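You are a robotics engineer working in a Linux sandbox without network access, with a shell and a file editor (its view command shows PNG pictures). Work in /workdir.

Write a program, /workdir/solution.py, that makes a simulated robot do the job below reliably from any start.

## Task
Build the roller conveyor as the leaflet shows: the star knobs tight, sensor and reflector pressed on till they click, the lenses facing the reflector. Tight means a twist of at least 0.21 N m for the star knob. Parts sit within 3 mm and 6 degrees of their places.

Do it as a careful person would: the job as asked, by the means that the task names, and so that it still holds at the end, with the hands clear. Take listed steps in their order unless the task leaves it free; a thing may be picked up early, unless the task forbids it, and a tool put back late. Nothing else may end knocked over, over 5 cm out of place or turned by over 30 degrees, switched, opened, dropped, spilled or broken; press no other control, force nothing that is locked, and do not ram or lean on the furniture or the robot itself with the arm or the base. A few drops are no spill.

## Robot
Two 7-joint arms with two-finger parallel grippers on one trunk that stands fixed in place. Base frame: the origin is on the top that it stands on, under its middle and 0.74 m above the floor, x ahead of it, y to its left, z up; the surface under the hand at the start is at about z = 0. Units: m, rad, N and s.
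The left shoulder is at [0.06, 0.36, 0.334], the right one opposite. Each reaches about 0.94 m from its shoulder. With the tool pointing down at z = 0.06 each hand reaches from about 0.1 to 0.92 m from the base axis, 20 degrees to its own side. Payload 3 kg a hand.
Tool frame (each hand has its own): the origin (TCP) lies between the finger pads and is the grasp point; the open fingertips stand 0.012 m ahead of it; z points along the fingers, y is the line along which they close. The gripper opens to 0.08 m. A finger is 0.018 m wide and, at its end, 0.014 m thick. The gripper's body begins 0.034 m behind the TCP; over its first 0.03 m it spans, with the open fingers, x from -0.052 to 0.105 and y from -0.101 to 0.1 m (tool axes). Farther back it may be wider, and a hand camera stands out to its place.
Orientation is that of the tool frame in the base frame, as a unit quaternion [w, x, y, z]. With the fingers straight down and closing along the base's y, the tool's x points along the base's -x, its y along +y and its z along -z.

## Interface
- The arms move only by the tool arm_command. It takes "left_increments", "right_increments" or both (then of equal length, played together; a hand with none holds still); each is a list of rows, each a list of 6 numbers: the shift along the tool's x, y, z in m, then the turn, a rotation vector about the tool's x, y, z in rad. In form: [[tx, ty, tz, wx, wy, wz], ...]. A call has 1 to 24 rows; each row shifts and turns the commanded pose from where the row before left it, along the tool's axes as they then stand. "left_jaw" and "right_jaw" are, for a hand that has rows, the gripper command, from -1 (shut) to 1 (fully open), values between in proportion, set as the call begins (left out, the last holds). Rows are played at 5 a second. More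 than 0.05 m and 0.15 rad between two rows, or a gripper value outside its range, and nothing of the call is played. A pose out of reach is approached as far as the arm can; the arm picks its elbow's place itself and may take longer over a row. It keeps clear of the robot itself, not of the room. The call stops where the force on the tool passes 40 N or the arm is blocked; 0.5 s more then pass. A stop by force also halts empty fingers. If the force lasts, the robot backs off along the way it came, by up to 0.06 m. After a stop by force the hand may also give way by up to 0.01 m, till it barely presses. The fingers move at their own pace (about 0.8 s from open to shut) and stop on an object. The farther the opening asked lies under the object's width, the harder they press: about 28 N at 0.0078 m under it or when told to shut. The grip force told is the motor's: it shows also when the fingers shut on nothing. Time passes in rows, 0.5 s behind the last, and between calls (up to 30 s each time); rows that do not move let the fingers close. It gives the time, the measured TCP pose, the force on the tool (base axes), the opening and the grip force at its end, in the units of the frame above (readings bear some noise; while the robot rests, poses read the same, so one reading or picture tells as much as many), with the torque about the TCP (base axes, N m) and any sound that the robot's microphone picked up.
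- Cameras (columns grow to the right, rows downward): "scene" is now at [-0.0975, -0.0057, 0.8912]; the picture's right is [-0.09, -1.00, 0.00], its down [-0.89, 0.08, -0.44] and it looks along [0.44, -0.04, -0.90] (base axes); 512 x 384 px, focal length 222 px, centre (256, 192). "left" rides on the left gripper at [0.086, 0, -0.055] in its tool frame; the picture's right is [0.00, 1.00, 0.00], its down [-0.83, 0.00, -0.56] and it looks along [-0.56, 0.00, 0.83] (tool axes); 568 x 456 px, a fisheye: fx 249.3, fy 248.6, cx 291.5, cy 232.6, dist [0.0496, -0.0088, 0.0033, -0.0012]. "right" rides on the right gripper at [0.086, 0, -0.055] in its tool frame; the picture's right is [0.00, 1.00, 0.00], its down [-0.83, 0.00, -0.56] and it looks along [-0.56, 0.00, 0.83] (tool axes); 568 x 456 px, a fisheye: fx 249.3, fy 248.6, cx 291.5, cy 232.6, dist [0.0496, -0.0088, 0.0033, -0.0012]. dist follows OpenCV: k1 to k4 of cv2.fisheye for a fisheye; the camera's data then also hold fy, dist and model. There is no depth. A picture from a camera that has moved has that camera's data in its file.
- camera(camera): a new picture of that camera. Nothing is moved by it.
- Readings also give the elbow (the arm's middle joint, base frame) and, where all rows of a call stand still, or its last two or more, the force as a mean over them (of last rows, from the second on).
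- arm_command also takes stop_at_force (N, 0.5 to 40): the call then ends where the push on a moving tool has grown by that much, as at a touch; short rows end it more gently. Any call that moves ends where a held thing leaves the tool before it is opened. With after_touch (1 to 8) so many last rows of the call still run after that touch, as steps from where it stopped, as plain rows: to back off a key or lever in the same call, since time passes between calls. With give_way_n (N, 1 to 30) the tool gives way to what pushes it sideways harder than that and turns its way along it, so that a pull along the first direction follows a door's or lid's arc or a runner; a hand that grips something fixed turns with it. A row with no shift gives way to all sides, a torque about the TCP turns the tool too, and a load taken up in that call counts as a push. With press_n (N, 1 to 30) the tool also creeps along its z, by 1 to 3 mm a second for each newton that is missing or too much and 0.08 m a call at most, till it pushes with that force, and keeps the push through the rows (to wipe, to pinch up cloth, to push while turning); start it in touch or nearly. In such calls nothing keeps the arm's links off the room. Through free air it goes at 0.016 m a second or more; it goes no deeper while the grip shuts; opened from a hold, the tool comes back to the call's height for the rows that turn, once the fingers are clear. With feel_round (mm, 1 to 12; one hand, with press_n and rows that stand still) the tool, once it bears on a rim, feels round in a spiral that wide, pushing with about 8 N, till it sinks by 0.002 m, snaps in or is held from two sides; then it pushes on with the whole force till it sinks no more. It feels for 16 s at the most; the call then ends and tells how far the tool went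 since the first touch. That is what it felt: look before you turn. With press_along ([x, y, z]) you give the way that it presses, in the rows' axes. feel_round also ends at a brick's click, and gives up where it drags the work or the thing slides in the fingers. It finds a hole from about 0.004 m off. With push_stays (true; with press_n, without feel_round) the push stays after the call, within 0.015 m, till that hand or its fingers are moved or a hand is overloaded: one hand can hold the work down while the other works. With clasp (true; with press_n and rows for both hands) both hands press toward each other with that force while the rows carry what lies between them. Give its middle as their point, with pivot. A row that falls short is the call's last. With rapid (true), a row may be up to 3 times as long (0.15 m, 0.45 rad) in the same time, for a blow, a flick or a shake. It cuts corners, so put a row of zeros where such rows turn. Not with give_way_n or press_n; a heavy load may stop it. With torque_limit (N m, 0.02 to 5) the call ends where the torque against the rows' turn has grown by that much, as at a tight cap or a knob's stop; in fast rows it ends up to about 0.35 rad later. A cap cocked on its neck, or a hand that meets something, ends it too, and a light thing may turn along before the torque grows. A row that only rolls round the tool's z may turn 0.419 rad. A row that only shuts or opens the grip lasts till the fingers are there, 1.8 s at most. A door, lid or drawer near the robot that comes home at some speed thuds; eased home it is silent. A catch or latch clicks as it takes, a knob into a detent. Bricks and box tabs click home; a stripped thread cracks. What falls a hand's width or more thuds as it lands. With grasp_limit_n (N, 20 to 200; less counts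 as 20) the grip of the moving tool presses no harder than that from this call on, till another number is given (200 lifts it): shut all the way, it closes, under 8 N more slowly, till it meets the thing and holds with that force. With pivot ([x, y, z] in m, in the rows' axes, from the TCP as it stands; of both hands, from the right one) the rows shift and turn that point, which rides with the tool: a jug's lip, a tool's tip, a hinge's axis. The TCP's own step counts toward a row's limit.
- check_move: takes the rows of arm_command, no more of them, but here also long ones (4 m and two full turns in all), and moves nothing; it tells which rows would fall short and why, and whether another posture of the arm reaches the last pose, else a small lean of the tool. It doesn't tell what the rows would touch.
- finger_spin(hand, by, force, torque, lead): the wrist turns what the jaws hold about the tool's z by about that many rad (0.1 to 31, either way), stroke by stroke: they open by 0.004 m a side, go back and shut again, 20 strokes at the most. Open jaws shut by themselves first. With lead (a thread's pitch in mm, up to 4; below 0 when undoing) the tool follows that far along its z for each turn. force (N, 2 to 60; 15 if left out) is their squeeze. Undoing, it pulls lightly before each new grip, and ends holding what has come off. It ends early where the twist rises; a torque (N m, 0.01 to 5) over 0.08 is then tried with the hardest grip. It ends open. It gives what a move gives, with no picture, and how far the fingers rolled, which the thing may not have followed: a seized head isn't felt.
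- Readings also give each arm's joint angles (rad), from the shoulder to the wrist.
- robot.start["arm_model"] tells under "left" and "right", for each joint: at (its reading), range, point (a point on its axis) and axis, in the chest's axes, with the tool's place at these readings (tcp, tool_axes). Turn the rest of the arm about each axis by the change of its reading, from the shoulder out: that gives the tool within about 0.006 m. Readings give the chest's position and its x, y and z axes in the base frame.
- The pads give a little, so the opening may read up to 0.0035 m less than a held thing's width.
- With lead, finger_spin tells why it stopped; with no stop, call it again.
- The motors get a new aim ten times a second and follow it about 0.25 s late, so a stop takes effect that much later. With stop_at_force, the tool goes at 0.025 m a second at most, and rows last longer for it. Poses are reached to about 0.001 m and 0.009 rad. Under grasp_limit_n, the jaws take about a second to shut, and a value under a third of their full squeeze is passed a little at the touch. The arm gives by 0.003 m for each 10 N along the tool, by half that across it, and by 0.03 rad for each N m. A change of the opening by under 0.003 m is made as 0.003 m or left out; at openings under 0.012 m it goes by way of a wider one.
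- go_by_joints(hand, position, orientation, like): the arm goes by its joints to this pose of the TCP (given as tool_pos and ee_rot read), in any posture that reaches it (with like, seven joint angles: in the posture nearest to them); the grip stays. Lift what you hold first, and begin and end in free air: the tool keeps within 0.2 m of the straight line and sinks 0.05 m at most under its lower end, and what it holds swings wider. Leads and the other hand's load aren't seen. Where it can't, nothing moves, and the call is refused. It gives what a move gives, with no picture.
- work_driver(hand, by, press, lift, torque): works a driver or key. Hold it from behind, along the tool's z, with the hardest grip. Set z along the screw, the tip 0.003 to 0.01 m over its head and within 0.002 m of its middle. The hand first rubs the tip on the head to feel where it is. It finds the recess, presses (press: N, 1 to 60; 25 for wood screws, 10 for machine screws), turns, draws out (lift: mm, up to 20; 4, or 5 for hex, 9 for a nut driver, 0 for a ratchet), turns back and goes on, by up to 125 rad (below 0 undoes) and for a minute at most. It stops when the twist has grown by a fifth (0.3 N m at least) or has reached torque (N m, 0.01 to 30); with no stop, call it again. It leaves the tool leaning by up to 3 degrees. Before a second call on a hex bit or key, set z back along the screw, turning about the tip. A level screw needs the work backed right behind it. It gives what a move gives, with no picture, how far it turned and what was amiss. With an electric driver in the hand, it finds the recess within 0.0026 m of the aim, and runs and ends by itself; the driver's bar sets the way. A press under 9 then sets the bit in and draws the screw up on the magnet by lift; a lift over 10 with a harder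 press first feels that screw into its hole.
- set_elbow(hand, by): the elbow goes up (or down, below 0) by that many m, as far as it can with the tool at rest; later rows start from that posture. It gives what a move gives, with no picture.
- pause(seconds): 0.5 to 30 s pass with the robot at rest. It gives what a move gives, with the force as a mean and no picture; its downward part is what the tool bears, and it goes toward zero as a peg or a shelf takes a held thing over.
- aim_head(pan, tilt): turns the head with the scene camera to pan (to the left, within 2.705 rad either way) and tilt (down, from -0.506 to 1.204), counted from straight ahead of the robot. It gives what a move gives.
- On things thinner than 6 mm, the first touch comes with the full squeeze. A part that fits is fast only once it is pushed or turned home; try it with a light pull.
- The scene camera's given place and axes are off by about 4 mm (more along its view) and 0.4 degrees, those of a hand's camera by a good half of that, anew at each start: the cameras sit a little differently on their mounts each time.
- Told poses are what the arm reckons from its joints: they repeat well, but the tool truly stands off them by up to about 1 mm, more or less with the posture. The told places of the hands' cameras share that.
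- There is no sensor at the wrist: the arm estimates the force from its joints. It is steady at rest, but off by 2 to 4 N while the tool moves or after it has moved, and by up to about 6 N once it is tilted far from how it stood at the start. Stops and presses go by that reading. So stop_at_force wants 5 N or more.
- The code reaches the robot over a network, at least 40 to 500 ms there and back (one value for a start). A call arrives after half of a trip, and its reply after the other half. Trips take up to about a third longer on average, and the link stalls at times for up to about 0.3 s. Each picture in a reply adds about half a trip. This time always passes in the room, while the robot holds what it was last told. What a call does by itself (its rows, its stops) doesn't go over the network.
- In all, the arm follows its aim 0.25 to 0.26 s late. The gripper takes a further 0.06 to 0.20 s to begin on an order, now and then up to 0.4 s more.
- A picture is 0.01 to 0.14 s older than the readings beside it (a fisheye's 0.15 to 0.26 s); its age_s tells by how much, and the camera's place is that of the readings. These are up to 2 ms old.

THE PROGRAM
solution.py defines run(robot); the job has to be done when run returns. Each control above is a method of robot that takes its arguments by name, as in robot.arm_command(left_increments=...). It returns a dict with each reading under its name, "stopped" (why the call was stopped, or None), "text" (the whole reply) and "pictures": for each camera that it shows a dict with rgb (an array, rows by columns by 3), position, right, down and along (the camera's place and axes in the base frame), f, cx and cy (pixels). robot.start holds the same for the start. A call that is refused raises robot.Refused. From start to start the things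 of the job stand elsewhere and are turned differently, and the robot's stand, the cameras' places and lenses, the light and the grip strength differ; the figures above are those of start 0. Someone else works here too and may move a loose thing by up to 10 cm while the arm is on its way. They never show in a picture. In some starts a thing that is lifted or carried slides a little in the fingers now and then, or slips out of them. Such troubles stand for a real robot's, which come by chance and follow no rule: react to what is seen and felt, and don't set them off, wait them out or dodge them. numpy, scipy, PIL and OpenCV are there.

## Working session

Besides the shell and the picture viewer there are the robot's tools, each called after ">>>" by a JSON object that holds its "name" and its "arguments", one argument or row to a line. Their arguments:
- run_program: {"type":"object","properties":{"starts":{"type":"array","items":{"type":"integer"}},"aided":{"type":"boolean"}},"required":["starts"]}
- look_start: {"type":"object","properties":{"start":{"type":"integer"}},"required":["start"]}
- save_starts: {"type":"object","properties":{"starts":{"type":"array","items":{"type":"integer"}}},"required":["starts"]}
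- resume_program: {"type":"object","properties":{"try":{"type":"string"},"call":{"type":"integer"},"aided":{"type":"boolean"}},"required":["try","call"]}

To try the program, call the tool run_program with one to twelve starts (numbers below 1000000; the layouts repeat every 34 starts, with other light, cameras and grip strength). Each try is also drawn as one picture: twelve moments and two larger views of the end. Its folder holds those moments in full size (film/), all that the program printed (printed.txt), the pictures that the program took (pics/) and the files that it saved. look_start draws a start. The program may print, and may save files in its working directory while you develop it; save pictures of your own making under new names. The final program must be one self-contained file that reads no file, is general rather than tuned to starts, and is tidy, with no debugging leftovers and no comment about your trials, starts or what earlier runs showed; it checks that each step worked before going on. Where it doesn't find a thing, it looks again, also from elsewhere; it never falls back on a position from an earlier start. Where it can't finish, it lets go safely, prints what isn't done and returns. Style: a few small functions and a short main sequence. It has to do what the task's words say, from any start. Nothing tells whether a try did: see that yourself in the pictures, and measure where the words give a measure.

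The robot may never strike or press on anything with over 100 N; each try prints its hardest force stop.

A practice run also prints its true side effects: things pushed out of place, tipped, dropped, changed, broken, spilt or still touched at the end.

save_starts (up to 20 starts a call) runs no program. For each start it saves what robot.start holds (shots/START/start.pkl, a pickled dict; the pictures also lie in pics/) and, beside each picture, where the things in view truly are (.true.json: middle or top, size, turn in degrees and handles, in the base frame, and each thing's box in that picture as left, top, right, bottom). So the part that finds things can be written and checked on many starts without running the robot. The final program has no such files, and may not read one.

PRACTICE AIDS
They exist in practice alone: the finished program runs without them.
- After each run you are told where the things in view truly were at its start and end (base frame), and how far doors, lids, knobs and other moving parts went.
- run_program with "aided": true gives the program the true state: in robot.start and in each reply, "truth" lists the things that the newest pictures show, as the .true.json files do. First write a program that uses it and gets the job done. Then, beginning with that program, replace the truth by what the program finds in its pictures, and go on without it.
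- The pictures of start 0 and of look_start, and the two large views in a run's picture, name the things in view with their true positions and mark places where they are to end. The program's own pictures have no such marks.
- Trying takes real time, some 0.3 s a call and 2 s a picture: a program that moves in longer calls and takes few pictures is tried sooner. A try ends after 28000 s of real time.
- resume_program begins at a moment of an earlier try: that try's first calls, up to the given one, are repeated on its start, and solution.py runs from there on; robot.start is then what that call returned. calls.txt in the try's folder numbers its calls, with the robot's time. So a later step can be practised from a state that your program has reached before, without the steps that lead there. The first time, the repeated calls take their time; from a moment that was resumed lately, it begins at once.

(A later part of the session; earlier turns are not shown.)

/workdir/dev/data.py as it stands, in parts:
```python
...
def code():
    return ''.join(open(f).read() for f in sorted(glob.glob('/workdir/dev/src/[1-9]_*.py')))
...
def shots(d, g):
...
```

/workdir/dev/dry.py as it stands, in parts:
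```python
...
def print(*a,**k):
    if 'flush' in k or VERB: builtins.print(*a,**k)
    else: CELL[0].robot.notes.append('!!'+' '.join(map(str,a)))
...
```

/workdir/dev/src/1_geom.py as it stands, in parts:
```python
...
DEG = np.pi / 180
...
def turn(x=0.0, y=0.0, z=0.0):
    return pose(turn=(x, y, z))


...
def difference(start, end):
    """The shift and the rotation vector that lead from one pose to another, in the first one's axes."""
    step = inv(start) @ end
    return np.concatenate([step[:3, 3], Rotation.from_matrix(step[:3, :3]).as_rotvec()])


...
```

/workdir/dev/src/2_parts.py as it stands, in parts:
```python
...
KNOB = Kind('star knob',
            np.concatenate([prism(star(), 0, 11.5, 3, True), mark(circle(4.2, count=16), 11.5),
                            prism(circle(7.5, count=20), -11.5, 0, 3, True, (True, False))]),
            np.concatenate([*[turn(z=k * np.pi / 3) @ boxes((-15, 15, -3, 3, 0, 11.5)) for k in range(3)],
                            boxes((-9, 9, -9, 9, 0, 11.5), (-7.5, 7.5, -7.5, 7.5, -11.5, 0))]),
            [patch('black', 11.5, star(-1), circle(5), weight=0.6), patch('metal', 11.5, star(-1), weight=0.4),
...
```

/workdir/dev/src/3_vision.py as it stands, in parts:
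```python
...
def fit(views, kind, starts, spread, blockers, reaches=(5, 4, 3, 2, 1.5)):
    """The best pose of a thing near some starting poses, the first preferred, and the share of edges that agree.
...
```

```bash
cd /workdir; cat dev/src/4_arm.py
```

```text
# ---------------------------------------------------------------- arms

OPEN = 0.08
LEVER = np.array([1, 1, 1, 0.1, 0.1, 0.1])  # weighs a turn against a shift
HAND = boxes((-18, 18, -103, 103, -55, -34), (-27, 27, -104, 104, -115, -55), (-54, -26, -19, 19, -86, -40),
             (20, 90, -6, 6, -98, -64), (-45, 45, -45, 45, -200, -100))
CAMERA = pose((0.094, 0, -0.066), (0, -34 * DEG, 0)) @ boxes((-13, 13, -18, 18, -15, 15))
ROBOT_BODY = boxes((-250, 95, -35, 35, 0, 125), (-75, 75, -65, 65, 0, 80), (-250, 25, -35, 35, 0, 1000),
                   (-20, 125, 295, 425, 0, 400), (-20, 125, -425, -295, 0, 400))
SHOULDERS = np.concatenate([shift(0.06, y) @ turn(z=k * np.pi / 8) @ boxes((-94, 94, -19, 19, 0, 380))
                            for y in (0.36, -0.36) for k in range(8)])  # the robot lets no hand come nearer
TABLE, WALL = boxes((-500, 1500, -1500, 1500, -100, 0)), boxes((770, 900, -1500, 1500, 0, 1000))
KEEP_OUT = np.concatenate([TABLE, WALL, SHOULDERS])


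def finger_boxes(opening):
    y = opening / 2 / MM
    return boxes(*[(-x, x, side * (y + inner), side * (y + outer), low, high) for side in (1, -1)
                   for x, inner, outer, low, high in ((9, 0, 15, -7, 12), (10, 4, 17.5, -12, -7), (10, 7, 21, -19, -12),
                                                      (11, 7, 27, -34, -19))])


@lru_cache(maxsize=None)
def hand_boxes(opening):
    return np.concatenate([finger_boxes(opening), HAND, CAMERA])


def link_centres(points):
    """The centres of balls that cover an arm from the upper arm to the wrist, from the points on its joints' axes."""
    shoulder, upper, elbow, wrist, flange = (points[:, k] for k in (0, 2, 3, 4, 6))
    return np.stack([(shoulder + 2 * upper) / 3, upper, elbow, (2 * elbow + wrist) / 3, (elbow + 2 * wrist) / 3,
                     wrist, (wrist + flange) / 2], 1)


class Arm:
    """One arm: its kinematics, its commanded pose and its camera's mount."""

    def __init__(self, cell, name):
        self.cell, self.name, self.side = cell, name, 1 if name == 'left' else -1
        model = cell.robot.start['arm_model'][name]
        chest = np.array(cell.robot.start['chest position'])
        self.zero, (self.low, self.high) = np.array(model['at']), np.array(model['range']).T
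        self.points = np.array(model['point']) + chest
        self.axes = np.array(model['axis']) / norm(model['axis'], axis=1)[:, None]
        self.twists = np.zeros((7, 4, 4))
        self.twists[:, :3, :3] = np.cross(np.eye(3), self.axes[:, None])
        self.twists[:, :3, 3] = np.cross(self.points, self.axes)
        self.tool = shift(*(model['tcp'] + chest))
        self.tool[:3, :3] = Rotation.from_matrix(np.array(model['tool_axes']).T).as_matrix()
        self.aim, self.agreed = self.pose, 1
        self.opening, self.held, self.grip = OPEN, None, None
        self.mount = inv(self.pose) @ told_camera(cell.robot.start['pictures'][name])
        self.parked, self.shunned = False, []
        self.rest()

    def reading(self, key):
        return np.array(self.cell.state[f'{self.name}_{key}'])

    @property
    def pose(self):
        return pose(self.reading('tool_pos'), Rotation.from_quat(np.roll(self.reading('ee_rot'), -1)).as_rotvec())

    @property
    def joints(self):
        return self.reading('joint angles')

    @property
    def width(self):
        return float(self.reading('width'))

    def holds(self):
        return bool(self.held) and abs(self.width - self.held.kind.width) < 4 * MM

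    def look(self):
        picture = self.cell.robot.camera(camera=self.name)['pictures'][self.name]
        hand = np.concatenate([finger_boxes(self.width), HAND])
        return View(picture, self.pose @ self.mount, self.pose @ hand)

    def chain(self, joints):
        """For rows of joint angles: the tool poses, and a point on and the direction of each joint's axis."""
        moved, points, axes = np.tile(np.eye(4), (len(joints), 1, 1)), [], []
        for twist, point, axis, angle in zip(self.twists, self.points, self.axes, (joints - self.zero).T):
            points.append(moved[:, :3, :3] @ point + moved[:, :3, 3])
            axes.append(moved[:, :3, :3] @ axis)
            angle = angle[:, None, None]
            moved = moved @ (np.eye(4) + np.sin(angle) * twist + (1 - np.cos(angle)) * (twist @ twist))
        return moved @ self.tool, np.stack(points, 1), np.stack(axes, 1)

    def step_toward(self, joints, goal, damping):
        """One least-squares step of the joints toward a tool pose, and how far off they were."""
        tools, points, axes = self.chain(joints)
        spin = Rotation.from_matrix(goal[:3, :3] @ tools[:, :3, :3].transpose(0, 2, 1)).as_rotvec()
        error = np.c_[goal[:3, 3] - tools[:, :3, 3], spin]
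        rates = np.concatenate([np.cross(axes, tools[:, None, :3, 3] - points), axes], 2)
        step = rates @ np.linalg.solve(rates.transpose(0, 2, 1) @ rates + damping * np.eye(6), error[..., None])
        return step[..., 0], norm(error, axis=1)

    def postures(self, goal):
        """Joint angles that reach a tool pose, spread over all ways of holding the elbow and the wrist."""
        low, high = np.array([[-2, -1.2, -1.8, 1.2, -2.2, -0.3, -3.5], [2, 1.2, 1.8, 3, 2.2, 1.6, 2]])
        joints = np.vstack([self.joints, np.random.default_rng(0).uniform(low, high, (80, 7))])
        for _ in range(28):
            step, error = self.step_toward(joints, goal, 2e-4)
            step /= np.maximum(1, abs(step).max(1, keepdims=True) / 0.6)
            joints = np.clip(joints + step, self.low + 0.06, self.high - 0.06)
        return joints[(error < 1e-3) & (abs(joints[:, 4]) < 1.9)]

    def track(self, joints, poses):
        """The joint angles that each given posture passes through when the tool follows the poses."""
        tracks = []
        for goal in poses:
            for _ in range(2):
                joints = joints + self.step_toward(joints, goal, 1e-5)[0]
            tracks.append(joints)
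        return np.stack(tracks, 1)

    def rest(self):
        """Notes where the links and the hand stand while the other arm works."""
        self.links = np.vstack([self.points[1] + (0, 0, 0.04), *link_centres(self.chain(self.joints[None])[1])])
        self.solids = np.concatenate([[shift(*centre) @ boxes((-65, 65) * 3)[0] for centre in self.links[1:]],
                                      self.pose @ hand_boxes(self.opening)])

    def room(self, joints):
        """For rows of joint angles: how far the arm is from coming too near the other arm, a large thing or itself."""
        _, points, axes = self.chain(joints)
        balls = link_centres(points)
        between = norm(balls[:, :, None] - self.cell.other(self).links, axis=3).min(2)
        wrist = points[:, 5] - self.side * 0.085 * axes[:, 5] - points[:, 1]
        fold = norm(wrist - np.clip((wrist * axes[:, 1]).sum(1, keepdims=True), -0.075, 0.075) * axes[:, 1], axis=1)
        around = np.minimum(point_gaps(balls, self.cell.large_obstacles()) - 0.075, between - 0.21)
        return np.minimum(around.min(1), 2 * (fold - 0.14))

    def strain(self, tracks):
        """How awkward each joint track is: infinite where it passes a limit or a link comes too near something."""
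        spare, joints = np.minimum(tracks - self.low, self.high - tracks).min(1), tracks.reshape(-1, 7)
        room = self.room(joints).reshape(len(tracks), -1).min(1)
        elbow = self.chain(joints)[1][:, 3, 2].reshape(len(tracks), -1).min(1)
        jumps = abs(np.diff(tracks, axis=1)).max((1, 2), initial=0)
        cost = ((np.maximum(0.35 - spare, 0) ** 2).sum(1) * 10 + np.maximum(0.06 - room, 0) * 20
                + np.maximum(0.6 - elbow, 0) * 6 + np.maximum(jumps - 0.2, 0) * 5)
        least_spare = min(0.03, np.minimum(self.joints - self.low, self.high - self.joints).min() - 0.02)
        least_room = min(0, self.room(self.joints[None])[0] - 0.005)
        return np.where((spare.min(1) > least_spare) & (room > least_room) & (jumps < 0.6), cost, np.inf)

    def entries(self, waypoints):
        """Postures at the first waypoint from which the tool can follow the rest, with their strain, best first."""
        joints = self.postures(waypoints[0])
        if not len(joints):
            return []
        strain = self.strain(self.track(joints, line(waypoints, 0.025, 0.15)))
        order = np.argsort(strain + 0.08 * norm(joints - self.joints, axis=1))
        return [(joints[k], strain[k]) for k in order if strain[k] < 3.3]

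    def load(self):
        """Boxes round the hand and what it holds, in the tool's axes."""
        held = [self.grip @ self.held.kind.solids] if self.held else []
        return np.concatenate([hand_boxes(self.opening), *held])

    def clearance(self, poses):
        return gap(poses[:, None] @ self.load(), np.concatenate([self.cell.obstacles(self.held), self.cell.other(self).solids]))

    def command(self, goals, step=0.04, angle=0.13, rest=0, opening=None, **options):
        """Moves the tool on straight lines through the goals and returns the reply."""
        poses = line([self.aim, *goals], step, angle)
        rows = [difference(a, b).round(6).tolist() for a, b in zip(poses, poses[1:])] + [[0.0] * 6] * rest
        if opening is not None:
            self.opening = min(opening, OPEN)
            options[f'{self.name}_jaw'] = 2 * self.opening / OPEN - 1
        for first in range(0, len(rows), 24):
            reply = self.cell.do('arm_command', **{f'{self.name}_increments': rows[first:first + 24]}, **options)
            if reply['stopped'] or 'out of reach' in reply['text']:
                break
        self.aim = poses[-1]
        if 'now the measured one' in (reply['stopped'] or '') or 'out of reach' in reply['text']:
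            self.aim, self.agreed = self.pose, 1
        elif reply['stopped']:
            self.aim, self.agreed = min(line(poses, 0.0003, 0.005), key=lambda on: norm(difference(on, self.pose) * LEVER)), 2
        return reply

    def reckon(self):
        """Keeps the commanded pose in step with the readings, which scatter a little round it in free air."""
        error = difference(self.aim, self.pose)
        self.agreed = 1 if norm(error[:3]) > 2 * MM or norm(error[3:]) > 0.015 else min(self.agreed + 1, 6)
        self.aim = self.aim @ pose(error[:3] / self.agreed, error[3:] / self.agreed)

    def press(self, force, goals=(), **options):
        """Pushes straight down with a force while the tool moves through the goals; returns the reply."""
        reply = self.command(goals, press_n=force, press_along=(-self.aim[2, :3]).tolist(), **options)
        self.aim, self.agreed = at_height(self.aim, self.pose[2, 3]), 0
        return reply

    def move(self, *goals, **options):
        """A move through free air that has to arrive; if it ends a little short without a touch, the rest is done slowly."""
        stopped = self.command(goals, **options)['stopped'] or ''
        self.reckon()
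        if 'force' not in stopped and 'left the tool' not in stopped and 4 * MM < apart(self.pose, goals[-1]) < 0.05:
            stopped = self.command(goals[-1:], step=0.005, stop_at_force=12)['stopped']
            self.reckon()
        if stopped or apart(self.pose, goals[-1]) > 8 * MM:
            self.shunned.append(self.pose)
            raise Trouble(f'the {self.name} hand was held up: {stopped or "it fell short"}')

    def verdict(self, waypoints):
        """What the robot says to a move through the waypoints."""
        poses = line([self.aim, *waypoints], 1, 1)
        rows = [difference(a, b).round(6).tolist() for a, b in zip(poses, poses[1:])]
        return self.cell.robot.check_move(**{f'{self.name}_increments': rows})['text']

    def in_reach(self, waypoints):
        return 'every row is in reach' in self.verdict(waypoints)

    def allowed(self, tool):
        """Asks the robot whether any posture takes the tool to a pose."""
        self.cell.make_way(self)
        verdict = self.verdict([tool])
        return 'every row is in reach' in verdict or 'another posture' in verdict

    def clear(self, way):
        """Tells whether the hand keeps clear of things on a way, or where its ends are tight, not much tighter."""
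        now, ends = self.clearance(self.aim[None]), self.clearance(np.array([way[0], way[-1]]))
        return self.clearance(line(way, 0.012, 0.1)) >= min(8 * MM, now / 2, now - MM, max(ends / 2, 0))

    def follow(self, way, path, limit=np.inf):
        """Goes by a way to the start of a path, if it is clear and the arm can do both, under a strain, and get away."""
        if not self.clear([self.aim, *way, path[0]]):
            return False
        lead = self.track(self.joints[None], line([self.aim, *way, path[0]], 0.025, 0.15))
        tracks = np.concatenate([lead, self.track(lead[:, -1], line(path, 0.025, 0.15))], 1)
        if not (self.strain(tracks)[0] < limit and any(self.outlets(lead[:, -1], path[0])) and self.in_reach([*way, *path])):
            return False
        self.move(*way, path[0], rest=1)
        return True

    def glide(self, path, limit):
        """Goes to the start of a path on straight lines, as low as is clear."""
        start, end = self.aim, path[0]
        heights = sorted({max(height, start[2, 3], end[2, 3]) for height in (0.0, 0.14, 0.18, 0.24, 0.32)})
        ways = [[at_height(start, height), at_height(end, height)] for height in heights] + [[]]
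        return any(self.follow(way, path, limit) for way in ways)

    def outlets(self, postures, start):
        """The poses in free air to which postures can draw back from a pose, as (cost, index, pose, joints)."""
        for pull, height in product((0, 0.3, 0.6, 1), (0.2, 0.28, 0.36)):
            gate = at_height(shift(*pull * ((0.38, 0.0) - start[:2, 3])) @ start, max(height, start[2, 3]))
            if self.clearance(gate[None]) > 0.02 and self.clear([start, gate]):
                tracks = self.track(postures, line([start, gate], 0.025, 0.15))
                for index, strain in enumerate(self.strain(tracks)):
                    if strain < np.inf:
                        yield strain + apart(start, gate), index, gate, tracks[index, -1]

    def swing(self, joints, goal):
        """Changes to a posture by the joints; tells whether it got there."""
        try:
            reply = self.cell.do('go_by_joints', hand=self.name, position=goal[:3, 3].tolist(), like=joints.tolist(),
                                 orientation=np.roll(Rotation.from_matrix(goal[:3, :3]).as_quat(), 1).tolist())
        except NoWay:
            return False
        self.aim, self.agreed = goal, 5
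        self.reckon()
        if reply['stopped']:
            raise Trouble(f'the {self.name} hand was held up: {reply["stopped"]}')
        return True

    def change_posture(self, entries, path):
        """Draws back into free air, swings to the posture of one of the entries and goes to the start of the path."""
        def costs(cost, first, second):
            yield cost + 0.08 * norm(second - first)
            way = np.linspace(first, second, 40)
            tools = self.chain(way)[0]
            places = tools[:, :3, 3]
            chord = np.linspace(places[0], places[-1], 40)
            direct = norm(places[:, None] - chord, axis=2).min(1).max() < 0.18
            high = places[0, 2] > 0.19 and places[:, 2].min() > chord[:, 2].min() - 0.04
            level = not self.held or tools[:, 2, 2].max() < -0.4
            clear = direct and high and level and self.clearance(tools) > 0.02 and self.room(way).min() > 0
            yield 0 if clear else np.inf

        inlets = list(self.outlets(np.array([joints for joints, _ in entries]), path[0]))
        for _ in range(4):
            outlets = [(0, 0, None, self.joints), *self.outlets(self.joints[None], self.aim)]
            options = [((out, gate, second, index), costs(leave + enter + entries[index][1], first, second))
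                       for leave, _, out, first in outlets for enter, index, gate, second in inlets]
            for _, (out, gate, joints, index) in islice(ranked(options), 12):
                if out is None or self.follow([], [out]):
                    if self.swing(joints, gate) and self.follow([], path):
                        return True
                    inlets = [inlet for inlet in inlets if norm(inlet[3] - joints) > 0.5]
                    break
        return False

    def cornered(self):
        return not any(self.in_reach([gate]) for _, _, gate, _ in self.outlets(self.joints[None], self.aim))

    def unwind(self):
        """Eases the arm's posture by the small move that helps most."""
        def costs(goal):
            joints = self.track(self.joints[None], line([self.aim, goal], 0.02, 0.15))[:, -1:]
            yield self.strain(joints)[0] + 10 * max(0.2 - goal[2, 3], 0)
            yield 0 if self.clear([self.aim, goal]) and self.in_reach([goal]) else np.inf

        steps, spins = (0, 0.03, -0.03), [(0, 0, 0), *0.3 * np.eye(3), *-0.3 * np.eye(3)]
        goals = [shift(x, y, z) @ self.aim @ turn(*spin) for x, y, z, spin in product(steps, steps, steps[:2], spins)]
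        for _, goal in islice(ranked((goal, costs(goal)) for goal in goals[1:]), 1):
            self.command([goal], stop_at_force=15)
            self.reckon()

    def reach(self, path):
        """Tries to get to the start of a path: as the arm stands if that is easy, else by way of another posture."""
        if self.glide(path, 0.6):
            return True
        entries = self.entries(path)[:16]
        eased = entries and (self.glide(path, entries[0][1] + 0.5) or self.change_posture(entries, path))
        return eased or self.glide(path, np.inf)

    def travel(self, path):
        """Brings the tool to the first pose of a path, in a posture from which it can follow the rest."""
        for _ in range(5):
            if self.reach(path):
                return
            if not self.cornered():
                break
            self.unwind()
        self.shunned.append(path[0])
        raise NoWay(f'the {self.name} arm finds no way to {path[0][:3, 3].round(3)}')

    def park(self):
        self.travel([pointing_down(0.36, self.side * 0.72, 0.38, self.side * 0.7)])
        self.parked = True
        self.rest()

    def set_fingers(self, opening):
        if not opening or self.held or abs(opening - self.opening) > MM:
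            self.command([], rest=1, opening=opening)
        self.opening = self.width
```

```bash
cd /workdir; cat dev/src/6_take.py
```

```text
# ---------------------------------------------------------------- taking parts and setting them down

HOVER = 0.06
TABLE_EDGES = boxes((0, 800, 580, 700, 0, 20), (0, 800, -700, -580, 0, 20))


def spread_fingers(kind):
    return kind.width + 2 * kind.play


def tipped(kind, grasp, angle):
    """The pose in which a part touches the table when it is turned by some degrees round the line between the pads."""
    place = pose(turn=angle * DEG * grasp[:3, 1])
    return raised(place, -apply(place, kind.edges[:, 0])[:, 2].min())


def rights(kind, grasp):
    """Tells whether a hand with this grasp can right a part and still keep off the table."""
    after = tipped(kind, grasp, kind.righting) @ grasp
    return after[2, 2] < -0.4 and gap(after @ hand_boxes(spread_fingers(kind)), TABLE) > 1.5 * MM


@lru_cache(maxsize=None)
def grasps(kind):
    """Tool poses in a part's axes, as (cost, pose, pose once the fingers have squared the part)."""
    result, hand, pads = [], hand_boxes(spread_fingers(kind)), shift(z=-3 * MM) @ finger_boxes(kind.width - 3 * MM)
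    tilts = [*product((0, -10, 10, -20, 20, -30, 30), (0, -5, 5, -9, 9, -13, 13)),
             *product((-38, 45, 55, 65), (0, -7, 7, -13, 13))]
    for skew, offset, height, (pitch, roll) in product((0, -10, 10, -20, 20, 28) if kind is KNOB else (0,),
                                                       kind.offsets, kind.heights, tilts):
        square = pointing_down(-offset * MM, 0, height * MM) @ turn(y=pitch * DEG) @ shift(z=-4 * MM * (abs(pitch) > 30))
        rolled = square @ shift(z=7 * MM) @ turn(x=roll * DEG) @ shift(z=-7 * MM)
        grasp, square = turn(z=skew * DEG) @ rolled, rolled if kind is KNOB else square
        way_in = line([raised(grasp, 0.02), grasp], 0.005, 1)[:, None] @ hand
        if gap(way_in, kind.solids) > 1.2 * MM and gap(square @ pads, kind.solids) < 0:
            cost = (0.1 * kind.offsets.index(offset) + 0.2 * kind.heights.index(height)
                    + 0.07 * abs(skew) + 0.025 * abs(pitch) + 0.1 * abs(roll))
            if kind.righting and not rights(kind, square):
                cost += 6
            ways = [turn(z=2 * np.pi * k / kind.symmetry) for k in range(kind.symmetry)]
            result += [(cost, way @ grasp, way @ square) for way in ways]
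    return result


def way_out(cell, thing):
    """The least shift, level or up its own slope, after which a thing can be lifted past the frame."""
    ways = [(np.cos(angle), np.sin(angle), 0) for angle in np.array([0, 90, 180, 270, 45, 135, 225, 315]) * DEG]
    ways += [thing.pose[:3, 0] * np.sign(thing.pose[2, 0])] * thing.perched
    touch = min(gap(thing.solids, cell.frame.solids), 0) - MM
    for length, way in product((0, 0.01, 0.02, 0.03, 0.045), np.array(ways)):
        slide = shift(*length * way)
        lift = line([slide @ thing.pose, raised(slide @ thing.pose, 0.07)], 0.01, 1)
        path = line([thing.pose, slide @ thing.pose], 0.004, 1)
        if (gap(lift[:, None] @ thing.kind.solids, cell.frame.solids) > (touch if thing.perched else 4 * MM)
                and gap(path[:, None] @ thing.kind.solids, cell.solids(thing)) >= touch):
            return slide
    return np.eye(4)


def pinched(cell, thing):
    """A knob is a little higher than the gap under the rails, and jams if it stands partly under one."""
    under = cell.frame.pose @ boxes(*[(side * 65, side * 87, -196.5, 196.5, -60, -30) for side in (-1, 1)])
    return thing.kind is KNOB and gap(thing.solids, under) < -3 * MM


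def firm(grasp, square):
    """Tells whether the pads lie flat on what they grasp."""
    return abs(grasp[2, 1]) < 0.01 and norm(difference(grasp, square)[3:]) < 11 * DEG


def tightness(kind, path, obstacles):
    """The cost of the open hand's coming near things on a path."""
    room = gap(line(path, 0.012, 1)[:, None] @ hand_boxes(spread_fingers(kind)), obstacles, 8 * MM)
    return 2 * (1 - room / (8 * MM)) ** 2 + 4 * (room < MM) if room > -MM else np.inf


def awkwardness(arm, path):
    """The cost of an arm's following a path."""
    entries = arm.entries(path)
    shunned = sum(norm(difference(path[0], bad) * LEVER) < 0.04 for bad in arm.shunned)
    if not entries or not any(arm.outlets(np.array([joints for joints, _ in entries[:16]]), path[0])):
        return np.inf
    return max(entries[0][1] - 0.5, 0) + 2 * shunned


def rank_targets(arm, kind, grip, targets, obstacles):
    """The targets at which an arm can put a part that it holds with this grip, as (cost, target), the best first."""
    def costs(tool):
        yield 0.2 * abs(heading(tool @ turn(y=np.pi)))
        yield tightness(kind, [raised(tool, 0.05), tool], obstacles)
        yield awkwardness(arm, [raised(tool, 0.04), tool])

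    return ranked((target, costs(target @ inv(grip))) for target in targets)


def turnable(kind, grip):
    """A knob can be screwed on only if it is held along the tool's axis."""
    return kind is not KNOB or grip[2, 2] < -0.997


def choose(cell, things, targets):
    """The thing, the arm and the grasp that suit best, if possible so that it can go straight to a target."""
    kind, known = things[0].kind, {}
    slides = {thing: way_out(cell, thing) for thing in things}
    around = {thing: cell.obstacles(thing) for thing in things}

    def once(key, function):
        if key not in known:
            known[key] = function()
        return known[key]

    def onward(thing, arm, grip):
        return min(least(rank_targets(arm, kind, grip, targets, around[thing])), 3) if turnable(kind, grip) else 3

    def costs(thing, arm, cost, grasp, square):
        yield cost + 0.2 * arm.parked
        yield 3 * (once(thing, lambda: pinched(cell, thing)) and not firm(grasp, square))
        tool, slide = thing.pose @ grasp, slides[thing]
        yield 0.3 * (arm.side * tool[1, 3] < -0.1) + apart(tool, (targets or [tool])[0])
        path = [raised(tool, HOVER), tool, slide @ tool, raised(slide @ tool, HOVER)]
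        yield once((thing, grasp.tobytes()), lambda: tightness(kind, path, around[thing]))
        yield 0.5 * hidden((raised(tool, 0.03) @ arm.mount)[:3, 3], raised(thing.pose, kind.half[2])[None, :3, 3], around[thing])[0]
        if targets:
            yield once((arm, square.tobytes()), lambda: onward(thing, arm, inv(square)))
        yield once((thing, arm, grasp[:3, :3].tobytes()), lambda: awkwardness(arm, path))
        room = gap(tool @ hand_boxes(spread_fingers(kind)), SHOULDERS)
        if room < 0.014:
            yield 200 * (0.014 - room)
            yield 0 if arm.allowed(tool) else np.inf

    options = ranked(((thing, arm, grasp, square, slides[thing]), costs(thing, arm, cost, grasp, square))
                     for cost, grasp, square in grasps(kind) for thing in things for arm in cell.arms)
    return next((option for _, option in options), None)


def look_at(cell, point, bearing, slant=1):
    """A close picture of a point from a bearing (slant 0: from above) by the hand that gets there best, or None."""
    def costs(arm, cost, tool):
        yield cost + 0.5 * arm.parked + 0.2 * abs(heading(tool @ turn(y=np.pi)))
        camera = tool @ arm.mount
        sight = apply(inv(camera), point)
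        screens = np.concatenate([tool @ finger_boxes(arm.opening), tool @ HAND, ROBOT_BODY, cell.leaflet.solids])
        in_view = sight[2] > 0.62 * norm(sight) and not hidden(camera[:3, 3], point[None], screens)[0]
        yield 0 if in_view and arm.clearance(tool[None]) > 0.012 else np.inf
        yield awkwardness(arm, [tool])

    tools = [(0.3 * abs(aside) + abs(pitch) + 10 * (distance - 0.1),
              shift(*point) @ turn(z=bearing) @ shift(slant * distance, 0, distance) @ pointing_down(0, 0, 0, np.pi + aside)
              @ turn(y=pitch) @ shift(-0.086, 0, 0.055))
             for aside, pitch, distance in product(np.linspace(-1.5, 1.5, 7), (0, -0.4, 0.4), (0.11, 0.15))]
    for _, (arm, tool) in islice(ranked(((arm, tool), costs(arm, cost, tool)) for cost, tool in tools for arm in cell.arms), 2):
        cell.use(arm)
        with suppress(NoWay):
            return views_from(arm, [tool])[0]
    return None


def confirm(cell, thing, views, doubt):
    """Measures a lying thing anew in those views in which it is not hidden."""
    views = [view for view in views if cell.shown(thing, view) > 0.3]
    if views:
        starts = beside(thing.pose if thing.perched else cell.resting(thing.kind, thing.pose),
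                        (0, -2.5, 2.5) if doubt > 2 else (0,))
        place, share = fit(views, thing.kind, starts, (doubt, doubt, 0.7, 0.5, 0.5, doubt), cell.solids(thing),
                           (2 + 2 * doubt, 4, 3, 2, 1.5))
        if share < 0.22:
            raise Trouble(f'the {thing.kind.name} is no longer where it was')
        thing.pose = place


def examine(cell, thing):
    """Looks closely how a part that has fallen lies now; returns it as it is found."""
    part, point = next(kind for kind in STOCK if kind.name == thing.kind.name), thing.pose[:3, 3]
    sights = (3.1, 0.1), (2.3, 1), (-2.3, 1), (1, 1), (-1, 1)
    views = [*islice(filter(None, (look_at(cell, point, *sight) for sight in sights)), 3)]
    cell.things.remove(thing)
    kinds, area = [part, *FALLEN.get(part, [])], np.repeat(point[:2], 2) + np.array([-1, 1, -1, 1]) * (0.03 + part.half.max())
    known = [Thing(kind, cell.resting(kind, thing.pose)) for kind in kinds if not thing.perched]
    perches = PERCHES if gap(thing.solids, cell.solids(), 0.05) < 0.04 else ()
    for found in views and cell.find(kinds, views, 1, known, area, perches=perches):
        cell.things.append(found)
        return found
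    raise Trouble(f'the fallen {part.name} is no longer where it was')


def views_round(cell, thing):
    """Yields close pictures of a thing from one side after another, and measures it anew in each."""
    for view in filter(None, (look_at(cell, thing.pose[:3, 3], np.pi + aside) for aside in (0, 1, -1, 2, -2, 3))):
        confirm(cell, thing, [view], 3)
        yield view


def inverted(cell, thing, view):
    """Tells by the dark socket in its foot whether a sensor or reflector is noted end over end; None if no end shows."""
    body = thing.pose @ turn(y=-thing.kind.righting * DEG)
    eye = apply(inv(body), view.camera[:3, 3])
    points = apply(body, np.c_[np.vstack([circle(1.5), circle(7)]), np.full(64, 18 * np.sign(eye[2]))] * MM)
    if abs(eye[2]) - 18 * MM < 0.4 * norm(eye) or not view.sharpness(points, cell.solids(thing)).all():
        return None
    middle, rim = np.median(view.sample(view.pixels(apply(inv(view.camera), points.reshape(2, -1, 3)))).sum(2), axis=1)
    return (middle < 0.66 * rim) == (eye[2] > 0)


def find_foot(cell, thing):
    """Looks at a lying sensor or reflector and turns its pose so that righting it brings its foot down."""
    for view in views_round(cell, thing):
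        wrong = inverted(cell, thing, view)
        if wrong is not None:
            thing.pose = thing.pose @ turn(z=wrong * np.pi)
            return


def possible_fronts(cell, thing, view):
    """The quarter turns that may bring a part's x to its front, where the lenses are. The reflector has two fronts."""
    count = 4 if thing.kind is SENSOR else 2
    fronts, lenses = set(range(count)), np.mgrid[10:11, -2:3:2, 1:13:1.5].reshape(3, -1).T * MM
    for k in range(4):
        face = thing.pose @ turn(z=k * np.pi / 2)
        eye, points = apply(inv(face), view.camera[:3, 3]), apply(face, lenses)
        if eye[0] > 0.25 * norm(eye) and view.sharpness(points, cell.solids(thing)).all():
            fronts = fronts & {k % count} if view.colour('lens', points[None]).mean() > 0.3 else fronts - {k % count}
    return fronts


def find_front(cell, thing):
    """Looks at a standing sensor or reflector and turns its pose so that x points out of its front."""
    views, fronts = [], {0, 1, 2, 3}
    for view in views_round(cell, thing):
        if inverted(cell, thing, view):
            thing.kind = HEADLONG[thing.kind]
            return
        views.append(view)
        fronts &= possible_fronts(cell, thing, view)
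        if len(fronts) < 2:
            break
    if len(fronts) not in (1, 2):
        raise Trouble(f'the front of the {thing.kind.name} is not to be seen')
    faces = [thing.pose @ turn(z=k * np.pi / 2) for k in fronts]
    thing.pose = fit(views, thing.kind, faces, (1, 1, 0.5, 0.5, 0.5, 2), cell.solids(thing))[0]
    if thing.kind is REFLECTOR and (inv(cell.frame.pose) @ thing.pose)[0, 0] < 0:
        thing.pose = thing.pose @ turn(z=np.pi)


def inspect(arm, view):
    """Measures how the held thing sits in the fingers, also after it has slid in them."""
    kind = arm.held.kind
    if not arm.holds():
        raise Trouble(f'the {kind.name} is not in the fingers')
    start = arm.pose @ arm.grip
    place, share = fit([view], kind, beside(start), (0.5, 0.4, 0.05, 0.05, 0.05, 0.3), NOTHING)
    sag = 5 if kind.half[0] > 0.05 else 0.5
    slid, slid_share = fit([view], kind, [start], (4, 0.5, 3, 0.5, sag, 0.5), NOTHING, (16, 12, 8, 6, 4, 3, 2, 1.5))
    if slid_share > share + 0.12:
        place, share = slid, slid_share
    arm.held.pose, arm.grip = place, inv(arm.pose) @ place


def clear_around(cell, thing):
    """Moves a loose part out of the way that keeps the hands from a thing."""
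    others = [other for kind in (GUIDE, KNOB, SENSOR, REFLECTOR, END_STOP) for other in cell.loose(kind)
              if other is not thing and gap(other.solids, thing.solids, 0.2) < 0.12]
    for other in sorted(others, key=lambda other: gap(other.solids, thing.solids, 0.2))[:3]:
        cell.things.remove(other)
        helps = choose(cell, [thing], [])
        cell.things.append(other)
        if helps and choose(cell, [other], []):
            set_down(cell, take(cell, [other], []))
            return
    raise Trouble(f'no hand gets at the {thing.kind.name}')


def approach(cell, things, targets):
    """Brings an open hand over the thing that suits best; returns what was chosen."""
    for _ in range(6):
        choice = choose(cell, things, targets)
        if choice is None:
            clear_around(cell, things[0])
            continue
        thing, arm, grasp, _, slide = choice
        tool = thing.pose @ grasp
        cell.use(arm)
        arm.set_fingers(spread_fingers(thing.kind))
        with suppress(NoWay):
            arm.travel([raised(tool, HOVER), tool, slide @ tool, raised(slide @ tool, HOVER)])
            return choice
    raise Trouble(f'no arm finds a way to the {things[0].kind.name}')


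def grasp_one(cell, things, targets):
    """Shuts a hand on one of the things; returns the arm and the way by which to lift."""
    thing, arm, grasp, square, slide = approach(cell, things, targets)
    views = [arm.look()]
    confirm(cell, thing, views, 3)
    depth = thing.kind.half[2] - grasp[2, 3] + 0.012
    arm.move(thing.pose @ raised(grasp, depth + 0.012), rest=1, stop_at_force=12)
    views.append(arm.look())
    confirm(cell, thing, views[1:], 1.5)
    confirm(cell, thing, views, 1)
    tool = thing.pose @ grasp
    arm.command([thing.pose @ raised(grasp, depth + 0.004), tool], stop_at_force=12)
    if apart(arm.pose, tool) > 3 * MM:
        arm.shunned.append(raised(tool, HOVER))
        raise Trouble(f'the fingers do not get round the {thing.kind.name}')
    arm.set_fingers(0)
    arm.held, arm.grip = thing, inv(square if arm.width < thing.kind.width + 0.4 * MM else grasp)
    if not arm.holds():
        raise Trouble(f'the fingers missed the {thing.kind.name}')
    return arm, [slide @ tool, raised(slide @ tool, 0.05)]


def take(cell, things, targets):
    """Picks one of the things up and returns the arm that holds it."""
    arm, lift = grasp_one(cell, things, targets)
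    arm.move(*lift, rest=1)
    inspect(arm, arm.look())
    return arm


def carry(arm, ranking, height):
    """Brings the held thing to a height over the first target to which there is a way; returns that target."""
    for _, target in ranking:
        tool = target @ inv(arm.grip)
        with suppress(NoWay):
            arm.travel([raised(tool, height), tool])
            return target
    return None


def release(arm, height=0.05):
    thing = arm.held
    thing.pose, arm.held = arm.pose @ arm.grip, None
    arm.set_fingers(spread_fingers(thing.kind))
    arm.move(raised(arm.aim, height), rest=1)


def set_down(cell, arm):
    """Puts the held thing on a free spot of the table, where a hand gets at it well; a fallen one more upright."""
    thing, kind = arm.held, arm.held.kind
    now, others = arm.pose @ arm.grip, np.concatenate([cell.solids(thing), cell.large_obstacles()[1:], TABLE_EDGES])
    around = boxes((-45, 45, -45, 45, 10, 20), (-100, 100, -100, 100, 42, 110))
    angle = kind.righting * rights(kind, inv(arm.grip))
    stance = tipped(kind, inv(arm.grip), angle)
    grips = [arm.grip] if angle == kind.righting else [arm.grip, inv(min(grasps(kind), key=lambda entry: entry[0])[1])]

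    def costs(place):
        spot = place @ stance
        yield norm(difference(now, spot) * LEVER)
        yield 40 * max(0.33 - np.hypot(spot[0, 3] - 0.06, abs(spot[1, 3]) - 0.36), 0)
        room = gap(spot @ kind.solids, others, 0.06)
        yield 20 * (0.06 - room) + (gap(place @ around, others) < 0) if room > 0.02 else np.inf
        yield from (least(rank_targets(arm, kind, grip, [spot], cell.obstacles(thing))) for grip in grips)

    places = [shift(x, y) @ turn(z=heading(now) + k * np.pi / 2)
              for x, y, k in product(np.arange(0.2, 0.63, 0.03), np.arange(-0.51, 0.52, 0.03), range(4))]
    spots = ranked((place @ stance, costs(place)) for place in places)
    spot = carry(arm, islice(spots, 0, 12, 3), 0.04)
    if spot is None:
        raise Trouble(f'there is no free spot for the {kind.name}')
    arm.move(raised(spot @ inv(arm.grip), 0.02))
    arm.command([raised(spot @ inv(arm.grip), -1.5 * MM)], step=0.002, stop_at_force=6)
    release(arm)
    thing.pose, thing.perched, thing.unsure = spot, False, bool(kind.righting)


def stand_up(cell, thing):
    """Turns a part step by step till it stands upright with its front known; returns it as it then is."""
    for _ in range(8):
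        if thing.unsure:
            thing = examine(cell, thing)
        if thing.kind in (SENSOR, REFLECTOR):
            find_front(cell, thing)
        elif thing.kind in FALLEN[SENSOR] + FALLEN[REFLECTOR]:
            find_foot(cell, thing)
        if not thing.kind.righting:
            return thing
        set_down(cell, take(cell, [thing], []))
    raise Trouble(f'the {thing.kind.name} does not get upright')


def fetch(cell, things, targets, height):
    """Brings one of the things to a height over one of the targets, if need be with a new grip; returns arm and target."""
    for _ in range(3):
        arm = take(cell, [stand_up(cell, things[0]), *things[1:]], targets)
        things, kind = [arm.held], arm.held.kind
        if turnable(kind, arm.grip):
            target = carry(arm, rank_targets(arm, kind, arm.grip, targets, cell.obstacles(arm.held)), height)
            if target is not None:
                return arm, target
        set_down(cell, arm)
    raise Trouble(f'no grip on the {kind.name} suits its place')


def let_go(cell):
    """Frees the working hand after a mishap: what it still holds is set down, then it opens and rises."""
    arm = min(cell.arms, key=lambda arm: arm.parked)
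    thing = arm.held
    if arm.holds():
        try:
            arm.move(raised(arm.aim, 0.04), stop_at_force=12)
            set_down(cell, arm)
        except Trouble:
            arm.command([at_height(arm.aim, 0.013)], stop_at_force=8)
    if thing:
        thing.unsure, arm.held = True, None
    arm.set_fingers(max(arm.opening, arm.width + 0.008))
    arm.command([at_height(arm.aim, max(arm.aim[2, 3], 0.15))])
```

```bash
cd /workdir; cat dev/data.py; cat dev/debug.py | head -120; awk 'length>125' dev/src/*.py | wc -l; awk '{ if (length>m) m=length } END {print m}' dev/src/*.py
```

```text
import pickle, glob, json, numpy as np
def survey(s):
    return pickle.load(open(glob.glob(f'/workdir/runs/00[67]_start{s}/log.pkl')[0],'rb'))
def truth(s):
    T=[]
    for f in sorted(glob.glob(f'/workdir/shots/{s%34}/pics/*.true.json')):
        for t in json.load(open(f))['things']:
            if not any(u['name']==t['name'] and np.allclose(u['centre'],t['centre'],atol=2e-3) for u in T): T.append(t)
    return T
STARTS=[0,3,6,7,9,21,25,27]
def code():
    return ''.join(open(f).read() for f in sorted(glob.glob('/workdir/dev/src/[1-9]_*.py')))
def overlay(view, items, scale=2, crop=None):
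    import cv2
    im=cv2.resize(np.ascontiguousarray(view.lens['rgb'][:,:,::-1]),None,fx=scale,fy=scale,interpolation=cv2.INTER_CUBIC)
    im=(255*(im/255.)**0.7).astype(np.uint8)
    for edges,world,blockers in items:
        pl=np.linalg.inv(view.camera)@world
        e=view.visible(edges,pl,blockers)
        for p in view.pixels(e[:,0]@pl[:3,:3].T+pl[:3,3]):
            q=((p+0.5)*scale-0.5).round().astype(int); im[q[1],q[0]]=(255,0,255)
            if scale>2: im[q[1]:q[1]+2,q[0]:q[0]+2]=(255,0,255)
    if crop is not None:
        c=view.pixels((np.linalg.inv(view.camera)@np.r_[crop[0],1])[:3]); r=crop[1]*scale
        im=cv2.getRectSubPix(im,(2*r,2*r),tuple(float(x) for x in np.round((c+0.5)*scale)+0.5))
    return im
def shots(d, g):
    import cv2, os
    S=pickle.load(open(d+'/shots.pkl','rb')); st=pickle.load(open(d+'/state.pkl','rb')); V=[]
    files=sorted((f for f in glob.glob(d+'/pics/*.png') if not os.path.basename(f).startswith('000')),key=lambda f:int(os.path.basename(f).split('_')[0]))[-len(S):]
    for s,f in zip(S,files):
        p=s['pic']
        if 'rgb' in p: p['rgb']=cv2.imdecode(p['rgb'],1)
        else: p['rgb']=cv2.imread(f)[:,:,::-1].copy()
        v=g['View'](p,(s['tool'] if st['mounts'][0][0,3]>.05 else g['told_camera'](p))@st['mounts'][s['name']=='right'],s['tool']@np.concatenate([g['finger_boxes'](s['width']),g['HAND']]))
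        v.fits=s['fits']; v.tool=s['tool']; v.truth=s.get('truth'); V.append(v)
    return V,st


# ---- development logging
import pickle, time, traceback
np.set_printoptions(precision=2, suppress=True, linewidth=220)
LOG = open('log.txt', 'w'); SHOTS = []; CELL = []; NCALL = [0]
def log(*a):
    t = CELL[0].state.get('time', 0) if CELL else 0
    _print(f'[{t:6.1f} #{NCALL[0]}]', *a, file=LOG, flush=True)
def show(P): 
    return f'{P[:3,3]*1000}{Rotation.from_matrix(P[:3,:3]).as_rotvec()/DEG}'
def dshow(A, B):
    d = difference(A, B); return f'{d[:3]*1000}{d[3:]/DEG}'
_init = Cell.__init__
def _i(self, robot):
    _init(self, robot); CELL[:] = [self]
Cell.__init__ = _i
_ir = Arm.verdict
def _r(self, w):
    NCALL[0] += 1; r = _ir(self, w)
    if 'every row' not in r: log('check', show(w[-1]), r.split('short:')[-1][:200])
    return r
Arm.verdict = _r
_do = Cell.do
def _d(self, control, **kw):
    NCALL[0] += 1
    try: r = _do(self, control, **kw)
    except NoWay as e: log('REFUSED', str(e)[:260], np.array(kw.get('position', [])), np.array(kw.get('like', []))); raise
    side = kw.get('hand') or ('left' if 'left_increments' in kw else 'right')
    opts = {k: v for k, v in kw.items() if 'increments' not in k and k not in ('like', 'position', 'orientation', 'press_along', 'hand')}
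    known = ('stops so far', 'time', 'left_', 'right_', 'chest', 'head', 'stopped', 'text', 'pictures', 'truth')
    extra = {k: v for k, v in r.items() if not k.startswith(known) and 'joints allow' not in k and k != 'stops so far'}
    SNAP[NCALL[0]] = snapshot()
    if control == 'go_by_joints': extra['like'] = np.array(kw['like']); extra['off'] = float(round(abs(extra['like'] - r[side + '_joint angles']).max(), 2))
    if r['stopped'] and 'asked' not in r['stopped']: extra['q'] = np.array(r[side + '_joint angles'])
    log(control, side, len(kw.get(side + '_increments', [])), opts, np.array(r[side + '_tool_pos']) * 1000, 'F', np.array(r[side + '_force']), 'T', r[side + '_ft_torque'][2], 'w', r[side + '_width'], (r['stopped'] or '').replace('; the commanded pose now lies on the row\'s line, as far along as the tool got', ''), extra or '')
    return r
Cell.do = _d
_look = Arm.look
def _l(self):
    robot = self.cell.robot; got = []
    class Spy:
        def camera(s, **k):
            got.append(robot.camera(**k)); return got[0]
    self.cell.robot = Spy()
    try: v = _look(self)
    finally: self.cell.robot = robot
    NCALL[0] += 1; v.n = len(SHOTS); tr = got[0].get('truth')
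    if isinstance(tr, dict): tr = tr.get('things', tr)
    SHOTS.append(dict(truth=tr, name=self.name, call=NCALL[0], pic={k: x for k, x in v.lens.items() if k != 'rgb'}, tool=self.pose, mount=self.mount, width=float(self.reading('width')), fits=[]))
    log('look', self.name, v.n); return v
Arm.look = _l
SNAP = {}
KINDS = [FRAME, LEAFLET, *RACKS, *STOCK, *sum(FALLEN.values(), []), *HEADLONG.values()]
def snapshot():
    c = CELL[0]
    ix = lambda t: None if t is None else c.things.index(t) if t in c.things else None
    return dict(things=[(KINDS.index(t.kind), {k: v for k, v in vars(t).items() if k != 'kind'}) for t in c.things], model=c.robot.start['arm_model'], state={k: v for k, v in c.state.items() if k.startswith(('left_', 'right_')) },
                arms=[{k: (ix(v) if k == 'held' else v) for k, v in vars(a).items() if k in ('aim', 'agreed', 'opening', 'held', 'grip', 'mount', 'parked', 'solids', 'links')} for a in c.arms])
def restore(robot, folder, call):
    snaps = pickle.load(open(f'/workdir/runs/{folder}/snaps.pkl', 'rb')); s = snaps[min(k for k in snaps if k > call) if call + 1 in snaps and False else max(k for k in snaps if k <= call)]
    robot.start.setdefault('arm_model', s['model'])
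    robot.start['pictures'] = pickle.load(open('/workdir/shots/0/start.pkl', 'rb'))['pictures']
    c = Cell(robot); NCALL[0] = call
    for k, v in s['things']:
        t = Thing(KINDS[k], v['pose']); vars(t).update(v); c.things.append(t)
    c.frame, c.leaflet = [next(t for t in c.things if t.kind is k) for k in (FRAME, LEAFLET)]
    for a, v in zip(c.arms, s['arms']):
        vars(a).update(v); a.held = None if v['held'] is None else c.things[v['held']]; a.aim = a.pose
    return c
QUIET = []
_find = Cell.find
def _f(self, kind, views, *a, **k):
    QUIET.append(1)
    try: r = _find(self, kind, views, *a, **k)
    finally: QUIET.pop()
    log('find', kind[0].name, [v.n for v in views], [f'{t.kind.righting or ""}{show(t.pose)}' for t in r]); return r
Cell.find = _f
_fit = fit
def true_error(kind, place, truth):
    c = [t for t in truth or [] if t['name'] == kind.name]
    if not c: return ''
    t = min(c, key=lambda t: norm(place[:3, 3] - t['centre']))
    err = (place[:3, 3] - t['centre']) * 1000
    return f"ERR {np.round(err @ place[:3, :3], 1)} yaw {(heading(place) / DEG - t['yaw'] + 15) % 30 - 15:.1f} tilt {np.arccos(min(1, abs(place[2, 2]))) / DEG:.1f}/{t['tilt']}"
def fit(views, kind, start, spread, blockers, *a, **k):
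    r = _fit(views, kind, start, spread, blockers, *a, **k); start = start[0]
    if len(views) <= 3 and not QUIET:
        log('   fit', kind.name, [v.n for v in views], dshow(start, r[0]), f'{r[1]:.2f}', true_error(kind, r[0], SHOTS[views[-1].n]['truth']))
        for v in views: SHOTS[v.n]['fits'].append((kind.name, start, r[0], r[1], np.float32(blockers), spread))
    return r
def save_state(name='state.pkl'):
    c = CELL[0]
    pickle.dump(dict(things=[(t.kind.name, t.kind.half, t.pose, t.fitted) for t in c.things], mounts=[a.mount for a in c.arms]), open(name, 'wb'))
def finish():
    pickle.dump(SHOTS, open('shots.pkl', 'wb'))
    pickle.dump(SNAP, open('snaps.pkl', 'wb'))
    if CELL: save_state()
_print = print
def print(*a):
    log('PRINT', *a); _print(*a)
_co = carry_out
def carry_out(cell, step, again):
    log('STEP', step.name); _co(cell, step, again)
_run = run
def run(robot):
    try:
        _run(robot)
    except Exception:
        log(traceback.format_exc()); _print(traceback.format_exc()[-300:])
    finally:
        finish()
8
132
```

```bash
cd /workdir; cat > /tmp/t1.py <<'E'
from data import *
exec(code())
V,st=shots('/workdir/runs/038_start189',globals())
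for vs in ([V[71]],[V[71],V[72]]):
    name,start,res,share,bl,spread=vs[-1].fits[0]
    for extra in (0,15,20,30,40):
        p,s=fit(vs,KNOB,[start@turn(z=extra*DEG)],spread,bl)
        print(len(vs),extra,np.round(difference(start,p)*[1e3,1e3,1e3,57,57,57],1),round(s,2))
E
PYTHONPATH=dev python3 /tmp/t1.py; awk 'length>125 {print FILENAME": "FNR": "$0}' dev/src/*.py
```

```text
dev/src/2_parts.py: 209:     **{part: [fallen_kind(part, colour, (twist, 0, -90), 90, width, guesses=range(0, 180, 30), offsets=(13, 0), heights=(8, 11))
dev/src/4_arm.py: 160:         return gap(poses[:, None] @ self.load(), np.concatenate([self.cell.obstacles(self.held), self.cell.other(self).solids]))
dev/src/4_arm.py: 177:             self.aim, self.agreed = min(line(poses, 0.0003, 0.005), key=lambda on: norm(difference(on, self.pose) * LEVER)), 2
dev/src/5_cell.py: 96:         return sorted((hint for hint in found if hint[0] > (0.5 if hint[1].perched else 0.7)), key=lambda hint: -hint[0])[:count]
dev/src/6_take.py: 122:         yield 0.5 * hidden((raised(tool, 0.03) @ arm.mount)[:3, 3], raised(thing.pose, kind.half[2])[None, :3, 3], around[thing])[0]
dev/src/6_take.py: 151:     for _, (arm, tool) in islice(ranked(((arm, tool), costs(arm, cost, tool)) for cost, tool in tools for arm in cell.arms), 2):
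dev/src/6_take.py: 177:     kinds, area = [part, *FALLEN.get(part, [])], np.repeat(point[:2], 2) + np.array([-1, 1, -1, 1]) * (0.03 + part.half.max())
dev/src/7_fit.py: 64:         return room > 3 * MM and arm.strain(joints)[0] < np.inf and np.minimum(joints - arm.low, arm.high - joints)[0, -1, 6] > 0.1Traceback (most recent call last):
  File "/tmp/t1.py", line 2, in <module>
    exec(code())
    ~~~~^^^^^^^^
  File "<string>", line 13, in <module>
ModuleNotFoundError: No module named 'cv2'
```

```bash
cd /workdir; PYTHONPATH=dev:$PYTHONPATH python3 /tmp/t1.py
```

```text
1 0 [ 0.   0.4  0.1 -0.   0.  -0.1] 0.25
1 15 [ 0.3  0.6  0.   0.  -0.  15. ] 0.25
1 20 [-0.1  0.8  0.   0.   0.  20.6] 0.3
1 30 [-0.3  0.5 -0.1 -0.   0.  31. ] 0.57
1 40 [ 0.1  0.5  0.1  0.   0.  37.5] 0.41
2 0 [-0.5  0.4  0.3 -0.  -0.   0.4] 0.26
2 15 [-0.   0.5  0.1 -0.  -0.  14.8] 0.25
2 20 [-0.3  0.5  0.3 -0.  -0.  20.7] 0.26
2 30 [-0.6  0.5  0.1 -0.   0.  33.5] 0.47
2 40 [-0.7  0.5  0.1 -0.   0.  38.9] 0.52
```

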